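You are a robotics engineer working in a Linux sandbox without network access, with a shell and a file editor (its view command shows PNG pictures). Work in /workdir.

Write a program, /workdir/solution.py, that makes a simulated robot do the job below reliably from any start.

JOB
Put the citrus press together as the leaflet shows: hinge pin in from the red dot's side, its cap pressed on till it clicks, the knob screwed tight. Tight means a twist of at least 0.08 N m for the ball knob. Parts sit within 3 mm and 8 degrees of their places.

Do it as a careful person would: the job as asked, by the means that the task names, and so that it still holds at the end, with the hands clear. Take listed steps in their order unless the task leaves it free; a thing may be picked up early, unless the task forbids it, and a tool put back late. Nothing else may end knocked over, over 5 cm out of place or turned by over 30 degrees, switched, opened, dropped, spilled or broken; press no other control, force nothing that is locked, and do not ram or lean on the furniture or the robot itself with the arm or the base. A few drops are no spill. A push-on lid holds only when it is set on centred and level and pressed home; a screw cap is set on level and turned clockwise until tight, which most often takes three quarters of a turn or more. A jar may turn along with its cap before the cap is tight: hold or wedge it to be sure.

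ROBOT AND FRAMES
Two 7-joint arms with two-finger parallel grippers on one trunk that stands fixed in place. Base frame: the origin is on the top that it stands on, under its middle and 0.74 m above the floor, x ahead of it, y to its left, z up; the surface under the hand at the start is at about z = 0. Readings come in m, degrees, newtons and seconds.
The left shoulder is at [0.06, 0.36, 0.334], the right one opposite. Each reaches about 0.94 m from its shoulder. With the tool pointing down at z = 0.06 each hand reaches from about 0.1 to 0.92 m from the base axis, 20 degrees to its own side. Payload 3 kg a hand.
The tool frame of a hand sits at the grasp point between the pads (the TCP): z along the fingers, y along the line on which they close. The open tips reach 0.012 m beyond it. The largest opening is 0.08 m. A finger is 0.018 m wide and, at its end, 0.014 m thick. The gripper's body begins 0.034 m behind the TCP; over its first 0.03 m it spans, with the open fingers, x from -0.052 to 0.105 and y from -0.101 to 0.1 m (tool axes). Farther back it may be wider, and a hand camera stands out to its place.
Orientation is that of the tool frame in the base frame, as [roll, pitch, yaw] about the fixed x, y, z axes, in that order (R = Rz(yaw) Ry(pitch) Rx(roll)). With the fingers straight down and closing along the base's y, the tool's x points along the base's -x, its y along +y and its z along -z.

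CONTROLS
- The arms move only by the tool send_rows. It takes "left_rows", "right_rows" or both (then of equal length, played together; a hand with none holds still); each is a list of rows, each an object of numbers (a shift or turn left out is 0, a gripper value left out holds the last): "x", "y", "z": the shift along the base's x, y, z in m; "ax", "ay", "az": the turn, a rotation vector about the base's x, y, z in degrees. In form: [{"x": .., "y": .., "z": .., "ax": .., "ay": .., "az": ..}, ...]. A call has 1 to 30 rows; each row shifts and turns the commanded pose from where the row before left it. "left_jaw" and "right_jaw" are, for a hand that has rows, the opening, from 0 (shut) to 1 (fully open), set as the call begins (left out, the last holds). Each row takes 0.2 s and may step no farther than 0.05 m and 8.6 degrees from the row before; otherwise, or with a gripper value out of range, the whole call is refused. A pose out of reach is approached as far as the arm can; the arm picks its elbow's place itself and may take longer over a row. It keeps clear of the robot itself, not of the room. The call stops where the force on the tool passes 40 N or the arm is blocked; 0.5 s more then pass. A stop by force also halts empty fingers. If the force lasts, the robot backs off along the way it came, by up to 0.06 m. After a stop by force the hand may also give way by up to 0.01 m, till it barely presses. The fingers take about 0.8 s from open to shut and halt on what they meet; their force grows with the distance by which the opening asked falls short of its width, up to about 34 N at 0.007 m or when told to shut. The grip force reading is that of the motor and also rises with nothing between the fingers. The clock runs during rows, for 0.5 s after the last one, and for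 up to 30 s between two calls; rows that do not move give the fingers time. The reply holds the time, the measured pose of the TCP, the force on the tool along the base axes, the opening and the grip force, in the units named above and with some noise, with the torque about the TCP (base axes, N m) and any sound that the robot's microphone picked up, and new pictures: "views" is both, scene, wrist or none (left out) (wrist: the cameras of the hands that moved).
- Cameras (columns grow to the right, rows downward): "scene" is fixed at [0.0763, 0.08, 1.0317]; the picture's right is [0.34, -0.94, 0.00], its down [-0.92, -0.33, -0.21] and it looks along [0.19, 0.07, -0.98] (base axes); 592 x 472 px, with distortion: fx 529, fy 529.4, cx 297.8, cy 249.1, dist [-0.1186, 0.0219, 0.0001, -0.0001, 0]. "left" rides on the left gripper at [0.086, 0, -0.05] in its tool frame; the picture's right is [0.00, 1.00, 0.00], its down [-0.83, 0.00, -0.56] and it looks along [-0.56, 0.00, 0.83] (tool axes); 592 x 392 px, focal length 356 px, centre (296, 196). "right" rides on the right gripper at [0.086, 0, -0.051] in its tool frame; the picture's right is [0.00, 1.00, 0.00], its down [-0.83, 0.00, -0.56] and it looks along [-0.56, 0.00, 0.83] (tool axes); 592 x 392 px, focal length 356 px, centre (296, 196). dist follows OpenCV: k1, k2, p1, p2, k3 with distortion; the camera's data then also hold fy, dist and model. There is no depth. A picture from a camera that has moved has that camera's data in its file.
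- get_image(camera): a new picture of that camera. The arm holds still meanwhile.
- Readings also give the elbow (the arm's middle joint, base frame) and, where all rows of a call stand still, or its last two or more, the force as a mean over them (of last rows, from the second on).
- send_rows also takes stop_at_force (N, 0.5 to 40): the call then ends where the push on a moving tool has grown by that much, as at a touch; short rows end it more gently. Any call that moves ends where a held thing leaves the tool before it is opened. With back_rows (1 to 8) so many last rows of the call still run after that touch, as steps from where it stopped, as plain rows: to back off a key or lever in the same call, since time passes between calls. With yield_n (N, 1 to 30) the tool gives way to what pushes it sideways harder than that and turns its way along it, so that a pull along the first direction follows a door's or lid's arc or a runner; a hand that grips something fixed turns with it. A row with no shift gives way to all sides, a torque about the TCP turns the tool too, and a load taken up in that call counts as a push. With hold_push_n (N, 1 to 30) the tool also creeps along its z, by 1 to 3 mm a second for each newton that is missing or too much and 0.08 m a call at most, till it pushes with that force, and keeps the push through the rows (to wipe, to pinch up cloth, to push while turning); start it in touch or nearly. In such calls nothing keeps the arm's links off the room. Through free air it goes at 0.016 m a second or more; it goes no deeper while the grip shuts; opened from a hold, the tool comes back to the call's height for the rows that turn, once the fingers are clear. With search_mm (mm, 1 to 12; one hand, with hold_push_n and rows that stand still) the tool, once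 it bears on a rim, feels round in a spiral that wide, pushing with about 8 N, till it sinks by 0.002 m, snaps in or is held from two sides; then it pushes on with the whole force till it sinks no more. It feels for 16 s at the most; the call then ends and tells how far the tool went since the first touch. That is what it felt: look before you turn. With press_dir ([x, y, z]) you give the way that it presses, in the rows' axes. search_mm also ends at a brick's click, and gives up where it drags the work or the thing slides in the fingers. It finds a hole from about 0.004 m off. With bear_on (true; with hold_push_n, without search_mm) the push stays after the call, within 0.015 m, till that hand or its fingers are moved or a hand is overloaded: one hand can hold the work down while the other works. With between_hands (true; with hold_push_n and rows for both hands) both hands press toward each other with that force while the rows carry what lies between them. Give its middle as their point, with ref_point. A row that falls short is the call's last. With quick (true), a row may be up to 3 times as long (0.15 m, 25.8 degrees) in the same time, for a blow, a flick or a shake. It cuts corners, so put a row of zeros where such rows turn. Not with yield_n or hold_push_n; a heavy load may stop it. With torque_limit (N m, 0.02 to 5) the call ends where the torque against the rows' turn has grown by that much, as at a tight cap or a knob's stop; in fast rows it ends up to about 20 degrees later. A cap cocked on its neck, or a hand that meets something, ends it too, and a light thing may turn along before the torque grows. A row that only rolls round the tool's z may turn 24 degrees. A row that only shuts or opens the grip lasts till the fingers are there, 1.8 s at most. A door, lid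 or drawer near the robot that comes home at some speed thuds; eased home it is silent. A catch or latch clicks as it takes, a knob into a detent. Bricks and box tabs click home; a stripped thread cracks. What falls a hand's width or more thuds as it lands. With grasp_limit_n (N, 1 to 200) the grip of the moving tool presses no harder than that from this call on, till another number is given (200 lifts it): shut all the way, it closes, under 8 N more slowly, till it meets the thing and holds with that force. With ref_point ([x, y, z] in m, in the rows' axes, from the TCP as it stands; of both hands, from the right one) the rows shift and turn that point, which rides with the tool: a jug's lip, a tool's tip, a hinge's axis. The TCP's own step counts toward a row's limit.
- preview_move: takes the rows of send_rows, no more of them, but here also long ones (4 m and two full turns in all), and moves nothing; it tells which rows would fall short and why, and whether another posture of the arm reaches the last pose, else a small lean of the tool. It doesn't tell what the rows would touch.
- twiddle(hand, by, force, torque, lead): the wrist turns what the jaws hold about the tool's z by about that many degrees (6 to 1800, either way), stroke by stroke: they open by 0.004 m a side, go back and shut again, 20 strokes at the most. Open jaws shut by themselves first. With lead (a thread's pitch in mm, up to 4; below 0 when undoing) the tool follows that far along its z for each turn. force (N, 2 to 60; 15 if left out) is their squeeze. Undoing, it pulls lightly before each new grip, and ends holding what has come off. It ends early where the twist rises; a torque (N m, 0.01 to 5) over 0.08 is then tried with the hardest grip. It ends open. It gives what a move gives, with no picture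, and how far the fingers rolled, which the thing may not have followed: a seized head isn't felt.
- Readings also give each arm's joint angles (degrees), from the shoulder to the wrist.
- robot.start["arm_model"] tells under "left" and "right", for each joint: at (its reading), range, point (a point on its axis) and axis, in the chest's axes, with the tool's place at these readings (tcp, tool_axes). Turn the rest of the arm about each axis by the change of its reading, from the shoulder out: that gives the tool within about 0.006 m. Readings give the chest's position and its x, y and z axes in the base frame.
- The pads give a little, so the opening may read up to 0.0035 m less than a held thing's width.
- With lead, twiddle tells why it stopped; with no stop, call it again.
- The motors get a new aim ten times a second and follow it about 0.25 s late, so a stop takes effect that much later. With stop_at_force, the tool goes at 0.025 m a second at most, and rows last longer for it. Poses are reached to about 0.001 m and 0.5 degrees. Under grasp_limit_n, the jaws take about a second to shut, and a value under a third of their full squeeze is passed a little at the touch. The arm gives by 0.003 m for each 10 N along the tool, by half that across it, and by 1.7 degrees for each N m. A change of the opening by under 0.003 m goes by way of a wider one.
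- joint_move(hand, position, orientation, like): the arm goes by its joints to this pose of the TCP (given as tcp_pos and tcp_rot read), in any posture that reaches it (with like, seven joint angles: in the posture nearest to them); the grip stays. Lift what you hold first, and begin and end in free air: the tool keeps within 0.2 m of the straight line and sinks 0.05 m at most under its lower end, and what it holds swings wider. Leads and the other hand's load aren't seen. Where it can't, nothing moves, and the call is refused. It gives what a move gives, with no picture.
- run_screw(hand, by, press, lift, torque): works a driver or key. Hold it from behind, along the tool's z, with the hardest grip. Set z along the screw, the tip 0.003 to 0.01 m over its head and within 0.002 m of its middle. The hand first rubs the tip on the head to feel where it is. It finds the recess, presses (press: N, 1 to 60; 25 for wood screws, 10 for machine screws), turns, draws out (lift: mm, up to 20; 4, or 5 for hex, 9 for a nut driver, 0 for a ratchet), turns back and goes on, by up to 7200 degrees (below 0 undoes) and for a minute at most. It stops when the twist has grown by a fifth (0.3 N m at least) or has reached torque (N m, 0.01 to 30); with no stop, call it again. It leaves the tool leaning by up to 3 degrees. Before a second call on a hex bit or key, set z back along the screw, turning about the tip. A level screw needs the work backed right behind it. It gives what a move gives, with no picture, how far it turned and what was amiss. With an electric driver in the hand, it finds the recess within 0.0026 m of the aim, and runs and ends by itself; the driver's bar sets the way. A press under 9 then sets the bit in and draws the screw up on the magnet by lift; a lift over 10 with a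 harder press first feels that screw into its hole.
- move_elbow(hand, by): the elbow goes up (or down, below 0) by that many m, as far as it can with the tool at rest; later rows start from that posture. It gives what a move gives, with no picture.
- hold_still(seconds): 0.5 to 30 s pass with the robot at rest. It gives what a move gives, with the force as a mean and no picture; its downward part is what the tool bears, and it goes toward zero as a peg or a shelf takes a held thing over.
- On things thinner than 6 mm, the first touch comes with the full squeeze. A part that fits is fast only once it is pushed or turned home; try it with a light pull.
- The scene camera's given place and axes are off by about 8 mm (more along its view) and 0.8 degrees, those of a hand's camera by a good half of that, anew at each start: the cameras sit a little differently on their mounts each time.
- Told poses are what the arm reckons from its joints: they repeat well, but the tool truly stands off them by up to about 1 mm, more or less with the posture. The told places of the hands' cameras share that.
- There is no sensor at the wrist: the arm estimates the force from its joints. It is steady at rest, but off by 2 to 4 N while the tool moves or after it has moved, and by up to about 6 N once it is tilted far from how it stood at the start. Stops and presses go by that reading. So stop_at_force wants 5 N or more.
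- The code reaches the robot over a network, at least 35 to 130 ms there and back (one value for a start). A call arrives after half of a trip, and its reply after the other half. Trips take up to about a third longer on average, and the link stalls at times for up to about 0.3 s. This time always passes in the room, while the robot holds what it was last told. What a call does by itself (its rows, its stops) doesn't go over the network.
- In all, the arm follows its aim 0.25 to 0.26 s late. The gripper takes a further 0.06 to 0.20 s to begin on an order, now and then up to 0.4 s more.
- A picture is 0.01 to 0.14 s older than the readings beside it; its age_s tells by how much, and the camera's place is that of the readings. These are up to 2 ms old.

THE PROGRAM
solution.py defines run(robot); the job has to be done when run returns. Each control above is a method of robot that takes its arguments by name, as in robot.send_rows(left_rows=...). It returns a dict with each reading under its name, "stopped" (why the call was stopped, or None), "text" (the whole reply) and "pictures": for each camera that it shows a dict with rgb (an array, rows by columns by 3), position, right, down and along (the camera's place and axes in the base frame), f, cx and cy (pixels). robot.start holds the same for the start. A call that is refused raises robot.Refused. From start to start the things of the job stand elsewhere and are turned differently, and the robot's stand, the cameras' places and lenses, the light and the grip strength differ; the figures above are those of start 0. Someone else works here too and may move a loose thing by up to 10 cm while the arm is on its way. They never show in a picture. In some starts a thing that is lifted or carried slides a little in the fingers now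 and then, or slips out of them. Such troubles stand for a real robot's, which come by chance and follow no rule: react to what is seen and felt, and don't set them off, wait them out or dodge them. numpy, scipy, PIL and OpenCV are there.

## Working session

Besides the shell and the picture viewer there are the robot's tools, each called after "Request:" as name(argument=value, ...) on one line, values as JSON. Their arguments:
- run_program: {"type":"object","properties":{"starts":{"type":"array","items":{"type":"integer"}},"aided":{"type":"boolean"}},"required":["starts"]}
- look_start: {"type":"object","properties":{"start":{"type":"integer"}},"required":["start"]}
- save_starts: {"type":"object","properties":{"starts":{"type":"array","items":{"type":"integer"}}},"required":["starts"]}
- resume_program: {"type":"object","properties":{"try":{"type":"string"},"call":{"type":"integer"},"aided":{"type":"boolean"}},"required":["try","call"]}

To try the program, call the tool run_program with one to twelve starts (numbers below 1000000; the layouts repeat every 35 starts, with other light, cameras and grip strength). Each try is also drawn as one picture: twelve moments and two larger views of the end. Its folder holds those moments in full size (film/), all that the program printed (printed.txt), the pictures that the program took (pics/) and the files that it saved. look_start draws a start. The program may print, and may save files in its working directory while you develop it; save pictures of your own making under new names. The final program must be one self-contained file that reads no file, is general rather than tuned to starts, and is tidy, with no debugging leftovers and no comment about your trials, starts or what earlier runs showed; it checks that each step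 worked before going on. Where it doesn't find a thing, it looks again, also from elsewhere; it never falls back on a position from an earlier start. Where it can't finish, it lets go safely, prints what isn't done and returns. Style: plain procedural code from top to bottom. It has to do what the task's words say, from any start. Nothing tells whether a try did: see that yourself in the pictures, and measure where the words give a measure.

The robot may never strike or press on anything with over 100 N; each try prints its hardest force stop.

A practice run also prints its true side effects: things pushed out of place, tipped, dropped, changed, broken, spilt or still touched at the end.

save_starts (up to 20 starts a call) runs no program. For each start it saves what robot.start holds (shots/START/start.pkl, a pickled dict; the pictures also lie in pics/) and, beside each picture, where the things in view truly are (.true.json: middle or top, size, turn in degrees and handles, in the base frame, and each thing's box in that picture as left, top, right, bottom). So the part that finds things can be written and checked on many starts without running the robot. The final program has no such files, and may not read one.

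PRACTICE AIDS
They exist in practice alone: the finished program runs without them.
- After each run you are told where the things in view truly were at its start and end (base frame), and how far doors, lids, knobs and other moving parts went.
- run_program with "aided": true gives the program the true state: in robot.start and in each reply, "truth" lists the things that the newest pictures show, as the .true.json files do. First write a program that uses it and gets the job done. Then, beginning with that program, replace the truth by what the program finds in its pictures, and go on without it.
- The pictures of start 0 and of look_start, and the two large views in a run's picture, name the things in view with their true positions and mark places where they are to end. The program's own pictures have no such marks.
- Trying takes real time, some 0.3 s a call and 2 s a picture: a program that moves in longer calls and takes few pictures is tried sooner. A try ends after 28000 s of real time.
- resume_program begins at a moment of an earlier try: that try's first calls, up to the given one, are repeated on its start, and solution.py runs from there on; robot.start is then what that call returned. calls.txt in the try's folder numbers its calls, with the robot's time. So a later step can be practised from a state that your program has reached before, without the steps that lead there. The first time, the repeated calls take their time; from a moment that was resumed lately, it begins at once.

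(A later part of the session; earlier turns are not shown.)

View /workdir/dev/m1.png

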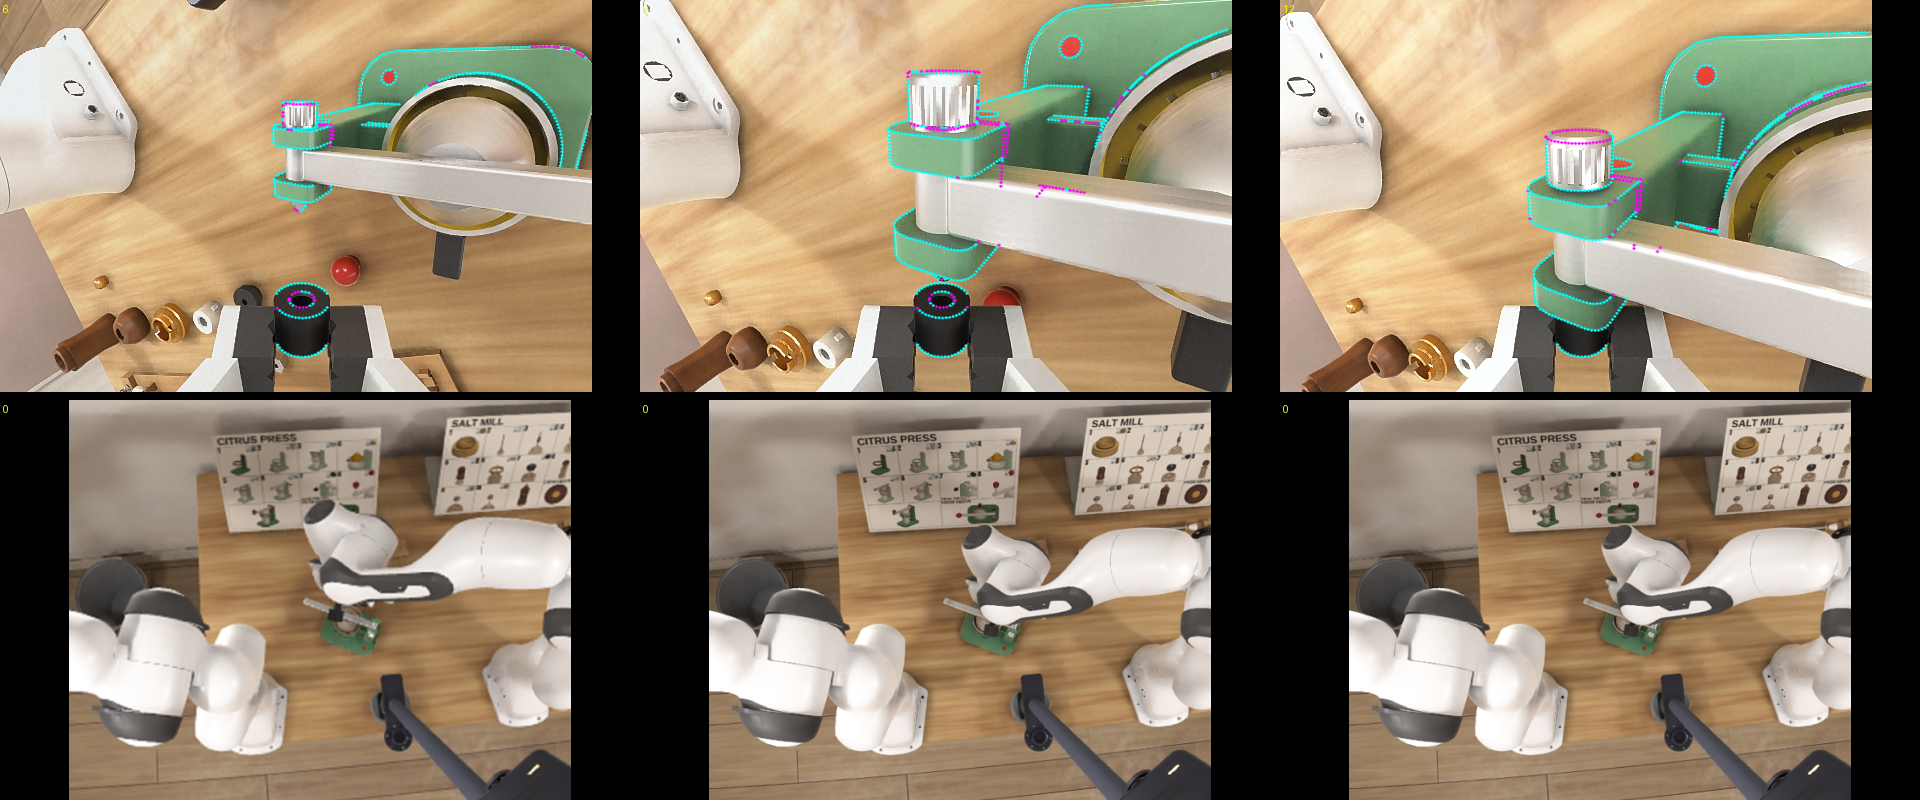

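```bash
cd /workdir/dev && wc -l src/*.py *.py && cat src/a_head.py src/b_shapes.py src/c_kin.py
```

```text
    70 src/a_head.py
   113 src/b_shapes.py
    81 src/c_kin.py
   213 src/d_plan.py
   139 src/e_grasps.py
   113 src/f_move.py
   187 src/g_fit.py
   111 src/h_see.py
    14 src/i_find.py
    89 src/j_steps.py
     8 src/z_run.py
    36 base.py
     6 build.py
    57 bundle.py
    11 devtools.py
    22 explore.py
    13 fit0.py
    12 fit1.py
    42 kin.py
    19 layouts.py
    15 montage.py
    20 offline.py
    80 refine.py
    53 shapes.py
    22 showfit.py
  1145 sol.py
     9 t_all.py
     8 t_cap.py
    10 t_crop.py
    37 t_cup.py
    10 t_cup2.py
    13 t_fing.py
    16 t_hand.py
    28 t_kin.py
    15 t_reach.py
    31 t_ref1.py
     8 t_sv.py
    18 t_why.py
    83 vis.py
    22 w_cap.py
    38 w_common.py
    24 w_pin.py
    18 w_probe.py
     9 w_steps.py
     7 w_survey.py
  3095 total
"""Puts the citrus press together: cup, funnel, reamer, lever, hinge pin, pin cap, ball knob.

Lengths are in mm and angles in degrees; a pose is a 4 x 4 matrix. The stand's frame has x toward
the red dot, y toward the column and z up.
"""
import cv2
import numpy as np
from scipy.spatial.transform import Rotation

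job = {}


class Trouble(Exception):
    """A step did not go as it should."""


# ---------------------------------------------------------------- poses

def pose(position=(0, 0, 0), axes=np.eye(3)):
    T = np.eye(4)
    T[:3, :3], T[:3, 3] = axes, position
    return T


def shift(x=0, y=0, z=0):
    return pose((x, y, z))


def spin(x=0, y=0, z=0):
    return pose(axes=Rotation.from_rotvec([x, y, z], degrees=True).as_matrix())


def flat(x, y, yaw=0, z=0):
    return shift(x, y, z) @ spin(z=yaw)


def inv(T):
    return pose(-T[:3, 3] @ T[:3, :3], T[:3, :3].T)


def apply(T, points):
    return np.asarray(points, float) @ T[:3, :3].T + T[:3, 3]


def yaw_of(T):
    return np.degrees(np.arctan2(T[1, 0], T[0, 0]))


def lean_of(T):
    return np.degrees(np.arccos(np.clip(T[2, 2], -1, 1)))


def difference(A, B):
    """Shift and rotation vector, in the outer frame, that lead from A to B."""
    return B[:3, 3] - A[:3, 3], Rotation.from_matrix(B[:3, :3] @ A[:3, :3].T).as_rotvec(degrees=True)


def apart(A, B):
    return [np.linalg.norm(v) for v in difference(A, B)]


def between(A, B, share):
    step, turn = difference(A, B)
    return pose(A[:3, 3] + share * step, spin(*share * turn)[:3, :3] @ A[:3, :3])


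def tool(position, heading=0, tilt=0):
    """Fingers down, camera toward the heading; a tilt leans the hand away from the camera's side."""
    return pose(position) @ spin(z=heading) @ spin(y=-tilt) @ spin(x=180)


# ---------------------------------------------------------------- shapes of the parts, for the cameras

ALONG_X = (2, 0, 1)
ALONG_Y = (1, 2, 0)


def skin(rings):
    rings = np.array(rings, float)
    m, n = rings.shape[:2]
    a, b = [g.ravel() for g in np.meshgrid(np.arange(m - 1) * n, np.arange(n), indexing="ij")]
    c = (b + 1) % n
    faces = [np.column_stack([a + b, a + c, a + n + c]), np.column_stack([a + b, a + n + c, a + n + b])]
    return rings.reshape(-1, 3), np.vstack(faces)


def lathe(profile, sides=48, at=(0, 0, 0), axes=(0, 1, 2)):
    t = np.arange(sides) * 2 * np.pi / sides
    circle = np.column_stack([np.cos(t), np.sin(t)])
    points, faces = skin([level(circle * max(r, 0.01), z) for r, z in profile])
    return points[:, axes] + at, faces


def disc(radius, at, axes=(0, 1, 2)):
    return lathe([(0, -0.02), (radius, 0), (0, 0.02)], 24, at, axes)


def level(polygon, z):
    return np.column_stack([polygon, np.full(len(polygon), z)])


def prism(polygon, low, high, axes=(0, 1, 2)):
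    polygon = np.array(polygon, float)
    core = polygon * 0.001 + polygon.mean(0) * 0.999
    points, faces = skin([level(core, low), level(polygon, low), level(polygon, high), level(core, high)])
    return points[:, axes], faces


def block(x0, x1, y0, y1, z0, z1):
    return prism([(x0, y0), (x1, y0), (x1, y1), (x0, y1)], z0, z1)


def rounded(x0, x1, y0, y1, radii):
    corners = []
    for i, (x, y, sx, sy) in enumerate([(x1, y1, 1, 1), (x0, y1, -1, 1), (x0, y0, -1, -1), (x1, y0, 1, -1)]):
        r = radii[i]
        t = (i + np.linspace(0, 1, 5 if r else 1)) * np.pi / 2
        corners.append(np.column_stack([x + r * (np.cos(t) - sx), y + r * (np.sin(t) - sy)]))
    return np.vstack(corners)


def mesh(*pieces):
    """Joins pieces, and lists the edges that can show in a picture with the two faces at each."""
    points = np.vstack([p for p, _ in pieces])
    firsts = np.cumsum([0] + [len(p) for p, _ in pieces])
    faces = np.vstack([f + first for (_, f), first in zip(pieces, firsts)])
    normals = np.cross(points[faces[:, 1]] - points[faces[:, 0]], points[faces[:, 2]] - points[faces[:, 0]])
    normals /= np.linalg.norm(normals, axis=1, keepdims=True) + 1e-30
    edges = np.sort(np.vstack([faces[:, [0, 1]], faces[:, [1, 2]], faces[:, [2, 0]]]), 1)
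    order = np.lexsort(edges.T)
    edges, owner = edges[order], order % len(faces)
    k = np.flatnonzero((edges[1:] == edges[:-1]).all(1))
    edges, sides = edges[k], np.column_stack([owner[k], owner[k + 1]])
    bend = (normals[sides[:, 0]] * normals[sides[:, 1]]).sum(1)
    keep = (bend < 0.9999) & (np.linalg.norm(points[edges[:, 0]] - points[edges[:, 1]], axis=1) > 0.2)
    return dict(points=points, faces=faces, normals=normals, edges=edges[keep], sides=sides[keep],
                crease=bend[keep] < 0.8)


RING_Y, HINGE_Y, HINGE_Z, CHEEK_X = -16, 52, 149.2, 16.5
EYE_Y, EYE_Z, DOME_Y, STUD_Y = 88.1, 42.9, 20.4, -82.9
CHEEK = rounded(40, 64, 138, 160.2, [8.5, 4.3, 0, 0])
BALL = [(13.6 * np.cos(t), 15.9 + 13.6 * np.sin(t)) for t in np.radians(np.linspace(-34, 90, 11))]
PAD = rounded(-5.2, 12.2, -8.7, 8.7, [4.3, 0, 0, 4.3])
MESH = {
    "stand": mesh(prism(rounded(-54.9, 54.9, -75.9, 75.9, [27.8] * 4), 3.4, 9.7),
                  prism(rounded(-16.4, 16.4, 40.1, 64, [1.8] * 4), 12, 140.5),
                  prism(CHEEK, 8.55, CHEEK_X, ALONG_X), prism(CHEEK, -CHEEK_X, -8.55, ALONG_X),
                  lathe([(32.2, 92.2), (40, 92.2), (40, 99.5), (33.2, 99.5), (32.2, 98.5), (32.2, 92.21)],
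                        at=(0, RING_Y, 0)),
                  block(-11.8, 11.8, 23, 41, 89.1, 98.7),
                  *[disc(r, (x, HINGE_Y, HINGE_Z), ALONG_X) for r, x in [(4.2, 16.53), (4.2, -8.52), (3.3, -16.53)]],
                  disc(5.4, (36, 52, 12.2)), disc(5.5, (16.8, 52, 128.5), ALONG_X)),
    "cup": mesh(lathe([(0, 0), (25.8, 0), (28, 61.8), (25, 61.8), (22.9, 3.9), (0, 3.9)])),
    "funnel": mesh(lathe([(12.8, 0), (14, 0), (31.8, 9.8), (31.8, 18), (38, 18), (38, 32), (35.2, 32), (35.2, 21),
                          (29, 21), (29, 12.2), (12.81, 0.5), (12.8, 0.01)]),
                   block(37.5, 63.8, -6.9, 6.9, 22, 30.8)),
    "reamer": mesh(lathe([(0, 0), (34.6, 0), (34.6, 2.8), (20, 2.8), (20, 10), (18.8, 17), (15.1, 24), (9.2, 30),
                          (3.7, 34), (0, 36)])),
    "lever": mesh(block(-7.75, 7.75, -94, 83.4, 36.8, 49),
                  lathe([(0, -7.95), (7, -7.95), (7, 7.95), (0, 7.95)], 24, (0, EYE_Y, EYE_Z), ALONG_X),
                  lathe([(0, 0), (29, 0), (29, 14), (27.5, 21), (22.4, 28), (16, 35), (13, 37)], at=(0, DOME_Y, 0)),
                  lathe([(2.7, 49), (2.7, 62), (0, 62)], 16, (0, STUD_Y, 0))),
    "pin": mesh(lathe([(0, -27.2), (1.8, -27.2), (3, -25.5), (3, 15), (7.9, 15), (7.9, 25.9), (0, 25.9)], 32,
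                      axes=ALONG_X)),
    "cap": mesh(lathe([(0, -6.7), (7.8, -6.7), (7.8, 6.7), (3.6, 6.7), (3.6, -2), (0, -2)], 32, axes=ALONG_X)),
    "knob": mesh(lathe([(0, 0), (9.3, 0), (9.3, 5.8)] + BALL, 32)),
    "rest": mesh(block(-55, 55, -25, 25, 0, 7.2)),
    "pad": mesh(prism(PAD, 0, 9.4, ALONG_Y)),
    "finger": mesh(block(-10, 10, -0.5, 15.5, -6.5, 12.5),
                   prism([(-0.5, -6.5), (9, -24), (28, -24), (15.5, -2)], -10.5, 10.5, ALONG_X),
                   block(-11.5, 11.5, 9, 28, -40, -24)),
}
PLACE = {
    "cup": flat(0, RING_Y, 0, 12.1),
    "funnel": flat(0, RING_Y, 180, 81.8),
    "reamer": flat(0, RING_Y, 0, 102.8),
    "lever": shift(0, HINGE_Y - EYE_Y, HINGE_Z - EYE_Z),
    "pin": shift(CHEEK_X - 15, HINGE_Y, HINGE_Z),
    "cap": shift(-CHEEK_X - 7, HINGE_Y, HINGE_Z),
    "knob": shift(0, HINGE_Y - EYE_Y + STUD_Y, HINGE_Z + 6),
}


# ---------------------------------------------------------------- the arms

SIDE = {"left": 1, "right": -1}
OTHER = {"left": "right", "right": "left"}
LINKS = [(0, 333, 0), (0, 0, -90), (0, 316, 90), (82.5, 0, 90), (-82.5, 384, -90), (0, 0, 90), (88, 0, 90)]
WRIST_TO_TCP = 207
LOW = np.array([-164, -99, -164, 6, -164, -33, -209.0])
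HIGH = np.array([164, 99, 164, 174, 164, 179, 119.0])
PARK = {"left": np.array([-78, -5, 0, 108, 0, 77, 0.0]), "right": np.array([-35, -22, 0, 122, 0, 80, 0.0])}
# Balls that cover an arm: joint frame, middle in that frame, radius.
ARM_BALLS = [(1, (0, 0, 55), 68), (1, (0, 0, -55), 68), (2, (0, 0, -210), 62), (2, (0, 0, -140), 60),
             (2, (0, 0, -70), 62), (3, (0, 0, 55), 62), (3, (0, 0, -55), 62), (3, (-60, 70, 0), 58),
             (4, (0, 0, -270), 60), (4, (0, 10, -210), 58), (4, (0, 70, -140), 42), (4, (0, 85, -70), 42),
             (4, (0, 75, 0), 52), (5, (0, 0, 0), 56), (5, (45, 0, 0), 48), (6, (0, 0, -35), 50), (6, (0, 0, 20), 48)]
BALL_RADII = np.array([r for _, _, r in ARM_BALLS])


def turns(axis, angles):
    """Rotation matrices about the axis with that number; the angles are in radians."""
    i, j = (axis + 1) % 3, (axis + 2) % 3
    M = np.zeros(np.shape(angles) + (3, 3))
    M[..., axis, axis] = 1
    M[..., i, i] = M[..., j, j] = np.cos(angles)
    M[..., j, i] = np.sin(angles)
    M[..., i, j] = -M[..., j, i]
    return M


def joint_frames(hand, joints):
    """Origins and axes of the seven joints and of the tool, for each row of joint readings."""
    joints, s = np.atleast_2d(joints), -SIDE[hand]
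    q = np.radians(joints * [s, 1, s, -1, s, -1, s] + [0, 0, 0, 0, 0, 180, 180])
    axes, origin, frames = np.tile(np.eye(3), (len(q), 1, 1)), np.array([60, -360 * s, 1.0]), []
    for i, (a, d, twist) in enumerate(LINKS):
        origin = origin + a * axes[:, :, 0]
        axes = axes @ turns(0, np.radians(twist))
        origin = origin + d * axes[:, :, 2]
        axes = axes @ turns(2, q[:, i])
        frames.append((origin, axes))
    return frames + [(origin + WRIST_TO_TCP * axes[:, :, 2], axes)]


def tool_poses(hand, joints):
    return [pose(p, axes) for p, axes in zip(*joint_frames(hand, joints)[-1])]


def arm_balls(hand, joints):
    frames = joint_frames(hand, joints)
    return np.stack([frames[i][0] + frames[i][1] @ np.array(p, float) for i, p, _ in ARM_BALLS], 1)


def postures(hand, T):
    """All joint readings that reach a tool pose, with the last joint in steps of 3 degrees."""
    s, last = -SIDE[hand], np.arange(-207, 118, 3.0)
    R6 = T[:3, :3] @ turns(2, -np.radians(s * last + 180)) @ turns(0, -np.pi / 2)
    reach = np.array([60, -360 * s, 334]) - (T[:3, 3] - WRIST_TO_TCP * T[:3, 2] - 88 * R6[:, :, 0])
    upper, lower = np.hypot(82.5, 316), np.hypot(82.5, 384)
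    bend = ((reach ** 2).sum(1) - upper ** 2 - lower ** 2) / (2 * upper * lower)
    q4 = -np.arccos(np.clip(bend, -1, 1)) - np.arctan2(82.5, 316) - np.arctan2(82.5, 384)
    v4 = np.array([82.5, -384, 0]) + turns(2, -q4) @ np.array([-82.5, -316, 0])
    v6 = np.einsum("nji,nj->ni", R6, reach)
    swing = v4[:, 1] / np.hypot(v6[:, 0], v6[:, 1])
    possible, found = (abs(bend) < 1) & (abs(swing) < 1), []
    for wrist in (1, -1):
        q6 = np.arctan2(v6[:, 0], v6[:, 1]) + wrist * np.arccos(np.clip(swing, -1, 1))
        w = np.einsum("nij,nj->ni", turns(2, q6), v6)
        q5 = np.arctan2(v4[:, 0], v4[:, 2]) - np.arctan2(w[:, 0], w[:, 2])
        R3 = R6 @ turns(2, -q6) @ turns(1, -q5) @ turns(2, -q4) @ turns(0, -np.pi / 2)
        for e in (1, -1):
            q1, q3 = np.arctan2(e * R3[:, 1, 2], e * R3[:, 0, 2]), np.arctan2(e * R3[:, 2, 1], -e * R3[:, 2, 0])
            q2 = e * np.arccos(np.clip(R3[:, 2, 2], -1, 1))
            joints = (np.degrees(np.column_stack([s * q1, q2, s * q3, -q4, s * q5, np.pi - q6])) + 180) % 360 - 180
            joints = np.column_stack([joints, last])
            found.append(joints[possible & (joint_margin(joints) > 2)])
    return np.vstack(found)


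def joint_margin(joints):
    return np.minimum(np.minimum(joints - LOW, HIGH - joints).min(-1), joints[..., 3] - 36)
```

```bash
cd /workdir/dev && cat src/d_plan.py src/e_grasps.py
```

```text
# ---------------------------------------------------------------- room for the hand and the arm

def box(x0, x1, y0, y1, z0, z1):
    return (shift((x0 + x1) / 2, (y0 + y1) / 2, (z0 + z1) / 2),
            np.array([x1 - x0, y1 - y0, z1 - z0]) / 2, None)


def tube(x, y, inner, outer, z0, z1):
    return shift(x, y, (z0 + z1) / 2), np.array([outer, outer, (z1 - z0) / 2]), inner


def ball(middle, radius):
    return shift(*middle), np.full(3, radius), -1


def placed(T, solids):
    return [(T @ middle, half, inner) for middle, half, inner in solids]


LEAFLET_SLOPE, LEAFLET_LENGTH = 60, 305
HULL = {
    "stand": [box(-55, 55, -76, 76, 0, 11), box(-17, 17, 39, 64, 0, 160), tube(0, RING_Y, 32, 40, 91, 100),
              box(-11, 11, 22, 40, 88, 99)],
    "cup": [tube(0, 0, 0, 28, 0, 62)],
    "funnel": [tube(0, 0, 0, 38, 0, 32), box(36, 64, -7, 7, 22, 31)],
    "reamer": [tube(0, 0, 0, 35, 0, 3), tube(0, 0, 0, 20, 0, 24), tube(0, 0, 0, 12, 0, 36)],
    "lever": [box(-8, 8, -95, 95, 36, 50), tube(0, DOME_Y, 0, 28, 0, 30), tube(0, STUD_Y, 0, 3, 40, 62)],
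    "pin": [box(-27, 15, -3, 3, -3, 3), box(15, 27, -8, 8, -8, 8)],
    "cap": [box(-7, 7, -8, 8, -8, 8)],
    "knob": [tube(0, 0, 0, 14, 0, 30)],
    "rest": [box(-55, 55, -25, 25, 0, 7)],
}
TABLE = box(-400, 900, -1200, 1200, -400, 0)
WALL = box(215, 400, -1200, 1200, 0, 1200)
MAST = [tube(0, 0, 0, 52, 0, 120), box(-140, 74, -30, 30, 95, 150), box(-400, 22, -22, 22, 0, 1200)]
BODY = [box(-20, 20, -102, 102, -103, -34), box(-53, -20, -18, 18, -80, -39),
        *placed(shift(92, 0, -64) @ spin(y=-34), [box(-14, 14, -14, 14, -14, 14)]),
        *placed(shift(30, 0, -95) @ spin(y=-24), [box(0, 55, -4, 4, -4, 4)]),
        tube(0, 0, 0, 45, -165, -105), box(-8, 8, -104, -45, -126, -103),
        *placed(spin(z=135), [box(40, 88, -22, 22, -146, -108)])]


def arm_foot(hand):
    y = 360 * SIDE[hand]
    return [tube(60, y, 0, 68, 0, 330), box(-100, 60, y - 98, y + 98, 0, 120), tube(60, y, 0, 98, 0, 25)]


def arm_hull(hand, joints):
    balls = [ball(middle, radius + 22) for middle, radius in zip(arm_balls(hand, joints)[0], BALL_RADII)]
    return arm_foot(hand) + balls + placed(tool_poses(hand, joints)[0], BODY + [box(-10, 10, -45, 45, -34, 12)])


def leaflet_hull(T):
    """A leaflet on its easel with the wall behind it. Its frame lies in the middle of its lower edge."""
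    board = placed(spin(y=-LEAFLET_SLOPE), [box(0, LEAFLET_LENGTH, -212, 212, -70, 2)])
    return placed(T, board + [box(100, 230, -212, 212, 0, 150)]) + placed(shift(T[0, 3]), [WALL])


def obstacles(without=()):
    solids = [TABLE] + MAST + job["clutter"]
    for name, T in job["at"].items():
        if name not in without:
            solids += placed(T, HULL[name])
    return solids


def clearance(points, solids, enough=60):
    """Distance of each point from the nearest solid, as far as it is under `enough`."""
    flat_points = points.reshape(-1, 3)
    least = np.full(len(flat_points), float(enough))
    low, high = flat_points.min(0) - enough, flat_points.max(0) + enough
    for T, half, inner in solids:
        span = abs(T[:3, :3]) @ half
        if (T[:3, 3] + span < low).any() or (T[:3, 3] - span > high).any():
            continue
        x, y, z = abs((flat_points - T[:3, 3]) @ T[:3, :3]).T
        if inner == -1:
            least = np.minimum(least, np.maximum(np.sqrt(x * x + y * y + z * z) - half[0], -1))
            continue
        if inner is None:
            a, b = x - half[0], y - half[1]
        else:
            r = np.hypot(x, y)
            a, b = r - half[0], inner - r if inner else -1 - r
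        c = z - half[2]
        outside = np.sqrt(np.maximum(a, 0) ** 2 + np.maximum(b, 0) ** 2 + np.maximum(c, 0) ** 2)
        least = np.minimum(least, np.where(outside > 0, outside, -1))
    return least.reshape(points.shape[:-1])


def cloud(solids, spacing=9):
    """Points on the outside of solids."""
    points = []
    for T, half, inner in solids:
        grid = np.stack(np.meshgrid(*[np.linspace(-1, 1, int(2 * h / spacing) + 2) for h in half]), -1).reshape(-1, 3)
        grid = grid[abs(grid).max(1) == 1]
        if inner is not None:
            grid[:, :2] *= (abs(grid[:, :2]).max(1) / (np.hypot(grid[:, 0], grid[:, 1]) + 1e-9))[:, None]
        points.append(apply(T, grid * half))
    return np.vstack(points)


FINGER = cloud([box(-9, 9, 0, 14, -6, 12), box(-9, 9, 6, 17, -13, -6), box(-9, 9, 9, 21, -21, -13),
                box(-10, 10, 11, 26, -34, -23)], 7)
GRIPPER = np.vstack([cloud(BODY[:4], 11), cloud(BODY[4:], 20)])


def hand_points(gap):
    finger = FINGER + [0, gap / 2, 0]
    return np.vstack([finger, finger * [1, -1, 1], GRIPPER])


def room_along(path, points, solids, enough=30):
    poses = path[:1]
    for A, B in zip(path, path[1:]):
        n = int(max(apart(A, B)[0] / 20, apart(A, B)[1] / 8)) + 1
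        poses += [between(A, B, (i + 1) / n) for i in range(n)]
    return clearance(np.stack([apply(T, points) for T in poses]), solids, enough).min()


def arm_room(hand, joints, solids):
    """How far each posture keeps the arm from the solids, from its own foot and from itself."""
    balls = arm_balls(hand, joints)
    room = (clearance(balls[:, 2:], solids, 130) - BALL_RADII[2:]).min(1)
    room = np.minimum(room, (clearance(balls[:, 10:], arm_foot(hand), 130) - BALL_RADII[10:]).min(1))
    folded = np.linalg.norm(balls[:, 11:, None] - balls[:, None, :3], axis=3) - BALL_RADII[11:, None] - BALL_RADII[:3]
    return np.minimum(room, folded.min((1, 2)) + 15)


def squeeze_cost(room, least, ample):
    """Nothing for ample room, more and more toward the least room that will do, endless under it."""
    return np.where(room < least, np.inf, np.maximum((ample - room) / (ample - least), 0) ** 2)


def posture_cost(hand, joints, solids):
    elbow_height = joint_frames(hand, joints)[3][0][:, 2]
    return (4 * squeeze_cost(joint_margin(joints), 4, 20) + 3 * squeeze_cost(arm_room(hand, joints, solids), 8, 50)
            + (660 - elbow_height) / 250 + (joints[:, 2] / 130) ** 2 + (joints[:, 4] / 150) ** 2)


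def follow(hand, path, solids, bound=np.inf):
    """Cost of the arm's best way along tool poses, and its postures at the first and the last of them."""
    first = joints = postures(hand, path[0])[::2]
    cost = posture_cost(hand, joints, solids) if len(joints) else np.zeros(0)
    for T in path[1:]:
        options, good = postures(hand, T), cost < bound
        if not len(options) or not good.any():
            return np.inf, None, None
        first, joints, cost = first[good], joints[good], cost[good]
        nearest = options[((joints[:, None] - options) ** 2).sum(2).argmin(1)]
        jump, joints = abs(nearest - joints).max(1), nearest
        cost = np.maximum(cost, posture_cost(hand, joints, solids) + 3 * squeeze_cost(60 - jump, 15, 35))
    return (cost.min(), first[cost.argmin()], joints[cost.argmin()]) if len(first) else (np.inf, None, None)


def choose(hand, options, gap, without, bound=np.inf, other_posture=None):
    """The cheapest option. Each has a `path` of tool poses and a `cost`, and may name a `load` of points."""
    idle = arm_hull(OTHER[hand], PARK[OTHER[hand]] if other_posture is None else other_posture)
    solids, points, best = obstacles(without) + idle, hand_points(gap), None
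    for option in options:
        if "hand_cost" not in option and option["cost"] < bound:
            option["hand_cost"] = 4 * squeeze_cost(room_along(option["path"], points, obstacles(without)), 2, 16)
            if "load" in option and option["hand_cost"] < np.inf:
                room = room_along(option["path"], option["load"], obstacles(without + job["mounted"])[1:])
                option["hand_cost"] += 2 * squeeze_cost(room, 3, 16)
    for option in sorted(options, key=lambda o: o["cost"] + o.get("hand_cost", np.inf)):
        cost = option["cost"] + option.get("hand_cost", np.inf)
        if cost + 0.3 >= bound:
            break
        cost += 3 * squeeze_cost(room_along(option["path"], points, idle + arm_foot(hand), 50), 8, 45)
        if cost < bound:
            arm_cost, first, last = follow(hand, option["path"], solids, bound - cost)
            if cost + arm_cost < bound:
                bound = cost + arm_cost
                best = dict(option, cost=bound, joints=first, last_joints=last, hand=hand)
    return best


def route(hand, start, goal, points, solids):
    """Postures that lead from one to another with the arm, and the points that ride on the tool, in free air."""
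    def room(joints):
        origin, axes = joint_frames(hand, joints)[-1]
        riding = origin[:, None] + points @ axes.transpose(0, 2, 1)
        own = np.linalg.norm(riding[:, ::3, None] - arm_balls(hand, joints)[:, None, :5], axis=3) - BALL_RADII[:5]
        return np.min([clearance(riding, solids + arm_foot(hand), 40).min(1), own.min((1, 2)),
                       arm_room(hand, joints, solids) + 15], 0)

    ends = np.array([start, goal])
    room_at_ends = room(ends)

    def free(a, b):
        steps = np.linspace(a, b, int(abs((b - a) * [1, 1, 1, 1, 0.6, 0.6, 0.3]).max() / 2.5) + 2)
        need = np.minimum(35, (room_at_ends - 4 + 0.5 * abs(steps[:, None] - ends).max(2)).min(1))
        return all((room(steps[i::4]) >= need[i::4]).all() for i in (2, 0, 1, 3) if len(steps) > i)

    if free(start, goal):
        return [goal]
    chance, ways = np.random.default_rng(0), ([[start]], [[goal]])
    for attempt in range(500):
        side = attempt % 2
        way = ways[side][chance.integers(len(ways[side])) if attempt > 40 else 0]
        spread = min(5 + attempt / 2, 40)
        step = chance.normal(0, spread, 7) - [0, 12 + spread / 2, 0, 0, 0, 0, 0]
        via = way[-1] + step + chance.uniform(0, 0.3) * (ends[1 - side] - way[-1])
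        if joint_margin(via) < 6 or not free(way[-1], via):
            continue
        ways[side].append(way + [via])
        for other in sorted(ways[1 - side], key=lambda w: abs(w[-1] - via).sum())[:3]:
            if free(via, other[-1]):
                whole = way + [via] + other[::-1]
                return (whole[::-1] if side else whole)[1:]
    raise Trouble("no free way for the %s arm" % hand)

# ---------------------------------------------------------------- how each part is taken and put

CAMERA = pose((86, 0, -50.3), np.column_stack([(0, 1, 0), (-0.827, 0, -0.562), (-0.562, 0, 0.827)]))
CAMERA[:3, :3] = Rotation.from_matrix(CAMERA[:3, :3]).as_matrix()
ROUND = ("cup", "reamer", "knob")
MIDDLE = {"stand": (0, 0, 70), "cup": (0, 0, 35), "funnel": (10, 0, 22), "reamer": (0, 0, 10), "lever": (0, 0, 45),
          "pin": (0, 0, 0), "cap": (0, 0, 0), "knob": (0, 0, 15)}
# The width that the fingers take hold of, and their opening before and after.
WIDTH = {"cup": 55, "funnel": 14, "reamer": 39, "lever": 15.6, "pin": 16, "cap": 15.6, "knob": 27}
OPENING = {"cup": 74, "funnel": 34, "reamer": 58, "lever": 36, "pin": 30, "cap": 30, "knob": 46}
# The way by which a part leaves its place, in the stand's frame, and how far it goes till it is free.
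WAY_OUT = {"cup": (0, 0, 6), "funnel": (0, 0, 19), "reamer": (0, 0, 11), "lever": (0, 0, 17.5),
           "pin": (42, 0, 0), "cap": (-9, 0, 0), "knob": (0, 0, 13)}


def grasps(name, to_mount=True):
    """Tool poses in the part's frame, with what each is worth less than the best."""
    if name == "cup" and to_mount:
        return [(tool((-9, 0, 34), 0, 60), 0), (tool((-8, 0, 36), 0, 66), 0.3)]
    found = []
    for tilt in (0, 15, 30, 45) if name in ROUND else (0, 15, 30, 45, -15, -30):
        reach = 9 + 0.115 * abs(tilt)
        sag = 8.5 * np.cos(np.radians(tilt)) + 5.5 * np.sin(np.radians(abs(tilt))) - 8.5
        where = {"cup": (0, 0, 52), "funnel": (42 + reach, 0, 29), "reamer": (0, 0, 24), "lever": (0, 14, 50),
                 "pin": (16 + reach, 0, 7), "cap": (6 - reach, 0, 8), "knob": (0, 0, 18)}[name]
        heading = {"funnel": 180, "lever": 90, "pin": 180}.get(name, 0)
        cost = abs(tilt - (15 if name in ("lever", "pin", "cap") else 0)) / 40
        found.append((shift(z=sag) @ tool(where, heading, tilt), cost))
        if name in ("funnel", "lever") and not to_mount:
            found.append((shift(z=sag) @ tool(where, heading + 180, -tilt), cost + 0.5))
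    return found


def raised(T, by):
    return shift(z=by) @ T


def looking_at(T, point, distance, lowest):
    """A tool pose turned like T whose camera has the point in the middle, with the whole hand above `lowest`."""
    T, camera = pose(axes=T[:3, :3]), pose(axes=T[:3, :3]) @ CAMERA
    T[:3, 3] = point - camera[:3, 3] - distance * camera[:3, 2]
    return raised(T, max(0, lowest - apply(T, hand_points(0))[:, 2].min()))


def ways_to_take(name, T, grasp):
    """Paths to a part that stands on the table: a look, a pose over it and the grasp."""
    turns, options = [(np.eye(4), 0)], []
    if name in ROUND:
        turns = [(spin(z=turn), 0) for turn in range(0, 360, 15)]
    elif name in ("pin", "cap"):
        turns += [(spin(x=roll), 0.5) for roll in (-14, 14)]
    for turn, cost in turns:
        G = T @ turn @ grasp
        look = looking_at(G, apply(T, MIDDLE[name]), 210 if name == "lever" else 160, 80)
        options.append(dict(cost=cost, turn=turn, path=[look, raised(G, 55), G]))
    return options


def ways_to_mount(name, grasp):
    """Paths that bring a held part to its place. `way` and `goal` are the part's poses in the stand's frame."""
    S, options = job["at"]["stand"], []
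    out = np.array(WAY_OUT[name], float)
    if name == "cup":
        turns = [(spin(z=90 + side), entry) for side in range(-90, 91, 10) for entry in (-20, 0, 20)
                 if abs(side + entry) <= 90]
    elif name in ROUND:
        turns = [(spin(z=turn), 0) for turn in range(0, 360, 15)]
    elif name in ("pin", "cap"):
        turns = [(spin(x=roll), roll / 2) for roll in range(-90, 91, 15)]
    else:
        turns = [(np.eye(4), 0)]
    for turn, slant in turns:
        goal = PLACE[name] @ turn
        if name == "cup":
            back = (goal @ spin(z=slant))[:3, 0]
            lean = goal @ shift(-26.5) @ spin(y=-6) @ shift(26.5) @ inv(goal)
            way = [shift(*-70 * back + (0, 0, 75)) @ lean, shift(*-70 * back + out) @ lean, shift(*out) @ lean,
                   shift(z=1)]
        elif name in ("pin", "cap"):
            outside = out + np.sign(out) * 12
            way = [shift(*outside + 55 * turn[:3, 2]), shift(*outside), shift(*np.sign(out) * 3)]
        else:
            way = [shift(z=max(55, 185 - goal[2, 3])), shift(*out), shift(z=7)]
        way = [step @ goal for step in way]
        path = [S @ step @ grasp for step in way]
        if name in ("pin", "cap", "knob"):
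            path.insert(0, looking_at(path[-1], apply(S @ goal, (0, 0, -15)), 190, 100))
        else:
            path.insert(0, S @ shift(0, -75 * (name == "funnel"), 100 if name == "cup" else 20) @ way[0] @ grasp)
        options.append(dict(cost=abs(slant) / 50, goal=goal, way=way, path=path,
                            load=apply(inv(grasp), cloud(HULL[name]))))
    return options


def ways_to_push():
    """Paths by which shut fingers come to push on the head of the pin."""
    head, options = job["at"]["stand"] @ PLACE["pin"] @ shift(25.9), []
    for roll in range(-90, 91, 30):
        for heading, tilt in [(0, -20), (0, -45), (0, -70), (0, -90), (180, 45), (180, 70), (180, 90)]:
            G = head @ spin(x=roll) @ tool((0, 0, 0), heading, tilt)
            push = -head[:3, 0] @ G[:3, :3]
            G = G @ shift(*-4.3 * push - (4.4 * np.sign(round(push[0], 3)), 0, 7.9))
            path = [shift(*30 * head[:3, 0]) @ G @ shift(z=-55), shift(*14 * head[:3, 0]) @ G, G]
            options.append(dict(cost=abs(roll) / 200, path=path))
    return options


def choose_pair(hand, puts, without, bound):
    """The cheapest way to put the cap on while the other hand pushes on the pin."""
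    pushes, best = ways_to_push(), None
    puts = filter(None, [choose(hand, [put], WIDTH["cap"], without, bound) for put in puts])
    for put in sorted(puts, key=lambda put: put["cost"]):
        push = choose(OTHER[hand], pushes, 0, without + ["pin"], bound - put["cost"], put["last_joints"])
        if push:
            bound = put["cost"] + push["cost"]
            best = dict(put, cost=bound, push=push)
    return best


def plan_transfer(name, sources, goals_for, to_mount, without=()):
    """The best hand and grasp with a way to take the part at one of the sources and a way to put it."""
    best, bound, without = None, np.inf, [name, *without]
    for grasp, cost in grasps(name, to_mount):
        takes = [dict(way, source=T) for T in sources for way in ways_to_take(name, T, grasp)]
        puts = goals_for(grasp)
        for hand in SIDE:
            take = choose(hand, takes, OPENING[name], without, bound - cost)
            if not take:
                continue
            if name == "cap" and to_mount:
                put = choose_pair(hand, puts, without, bound - cost - take["cost"])
            else:
                put = choose(hand, puts, WIDTH[name] + 8, without + ["funnel"] * (name == "reamer" and to_mount),
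                             bound - cost - take["cost"])
            if put:
                bound = cost + take["cost"] + put["cost"]
                best = dict(hand=hand, grasp=grasp, take=take, put=put, cost=bound)
    return best
```

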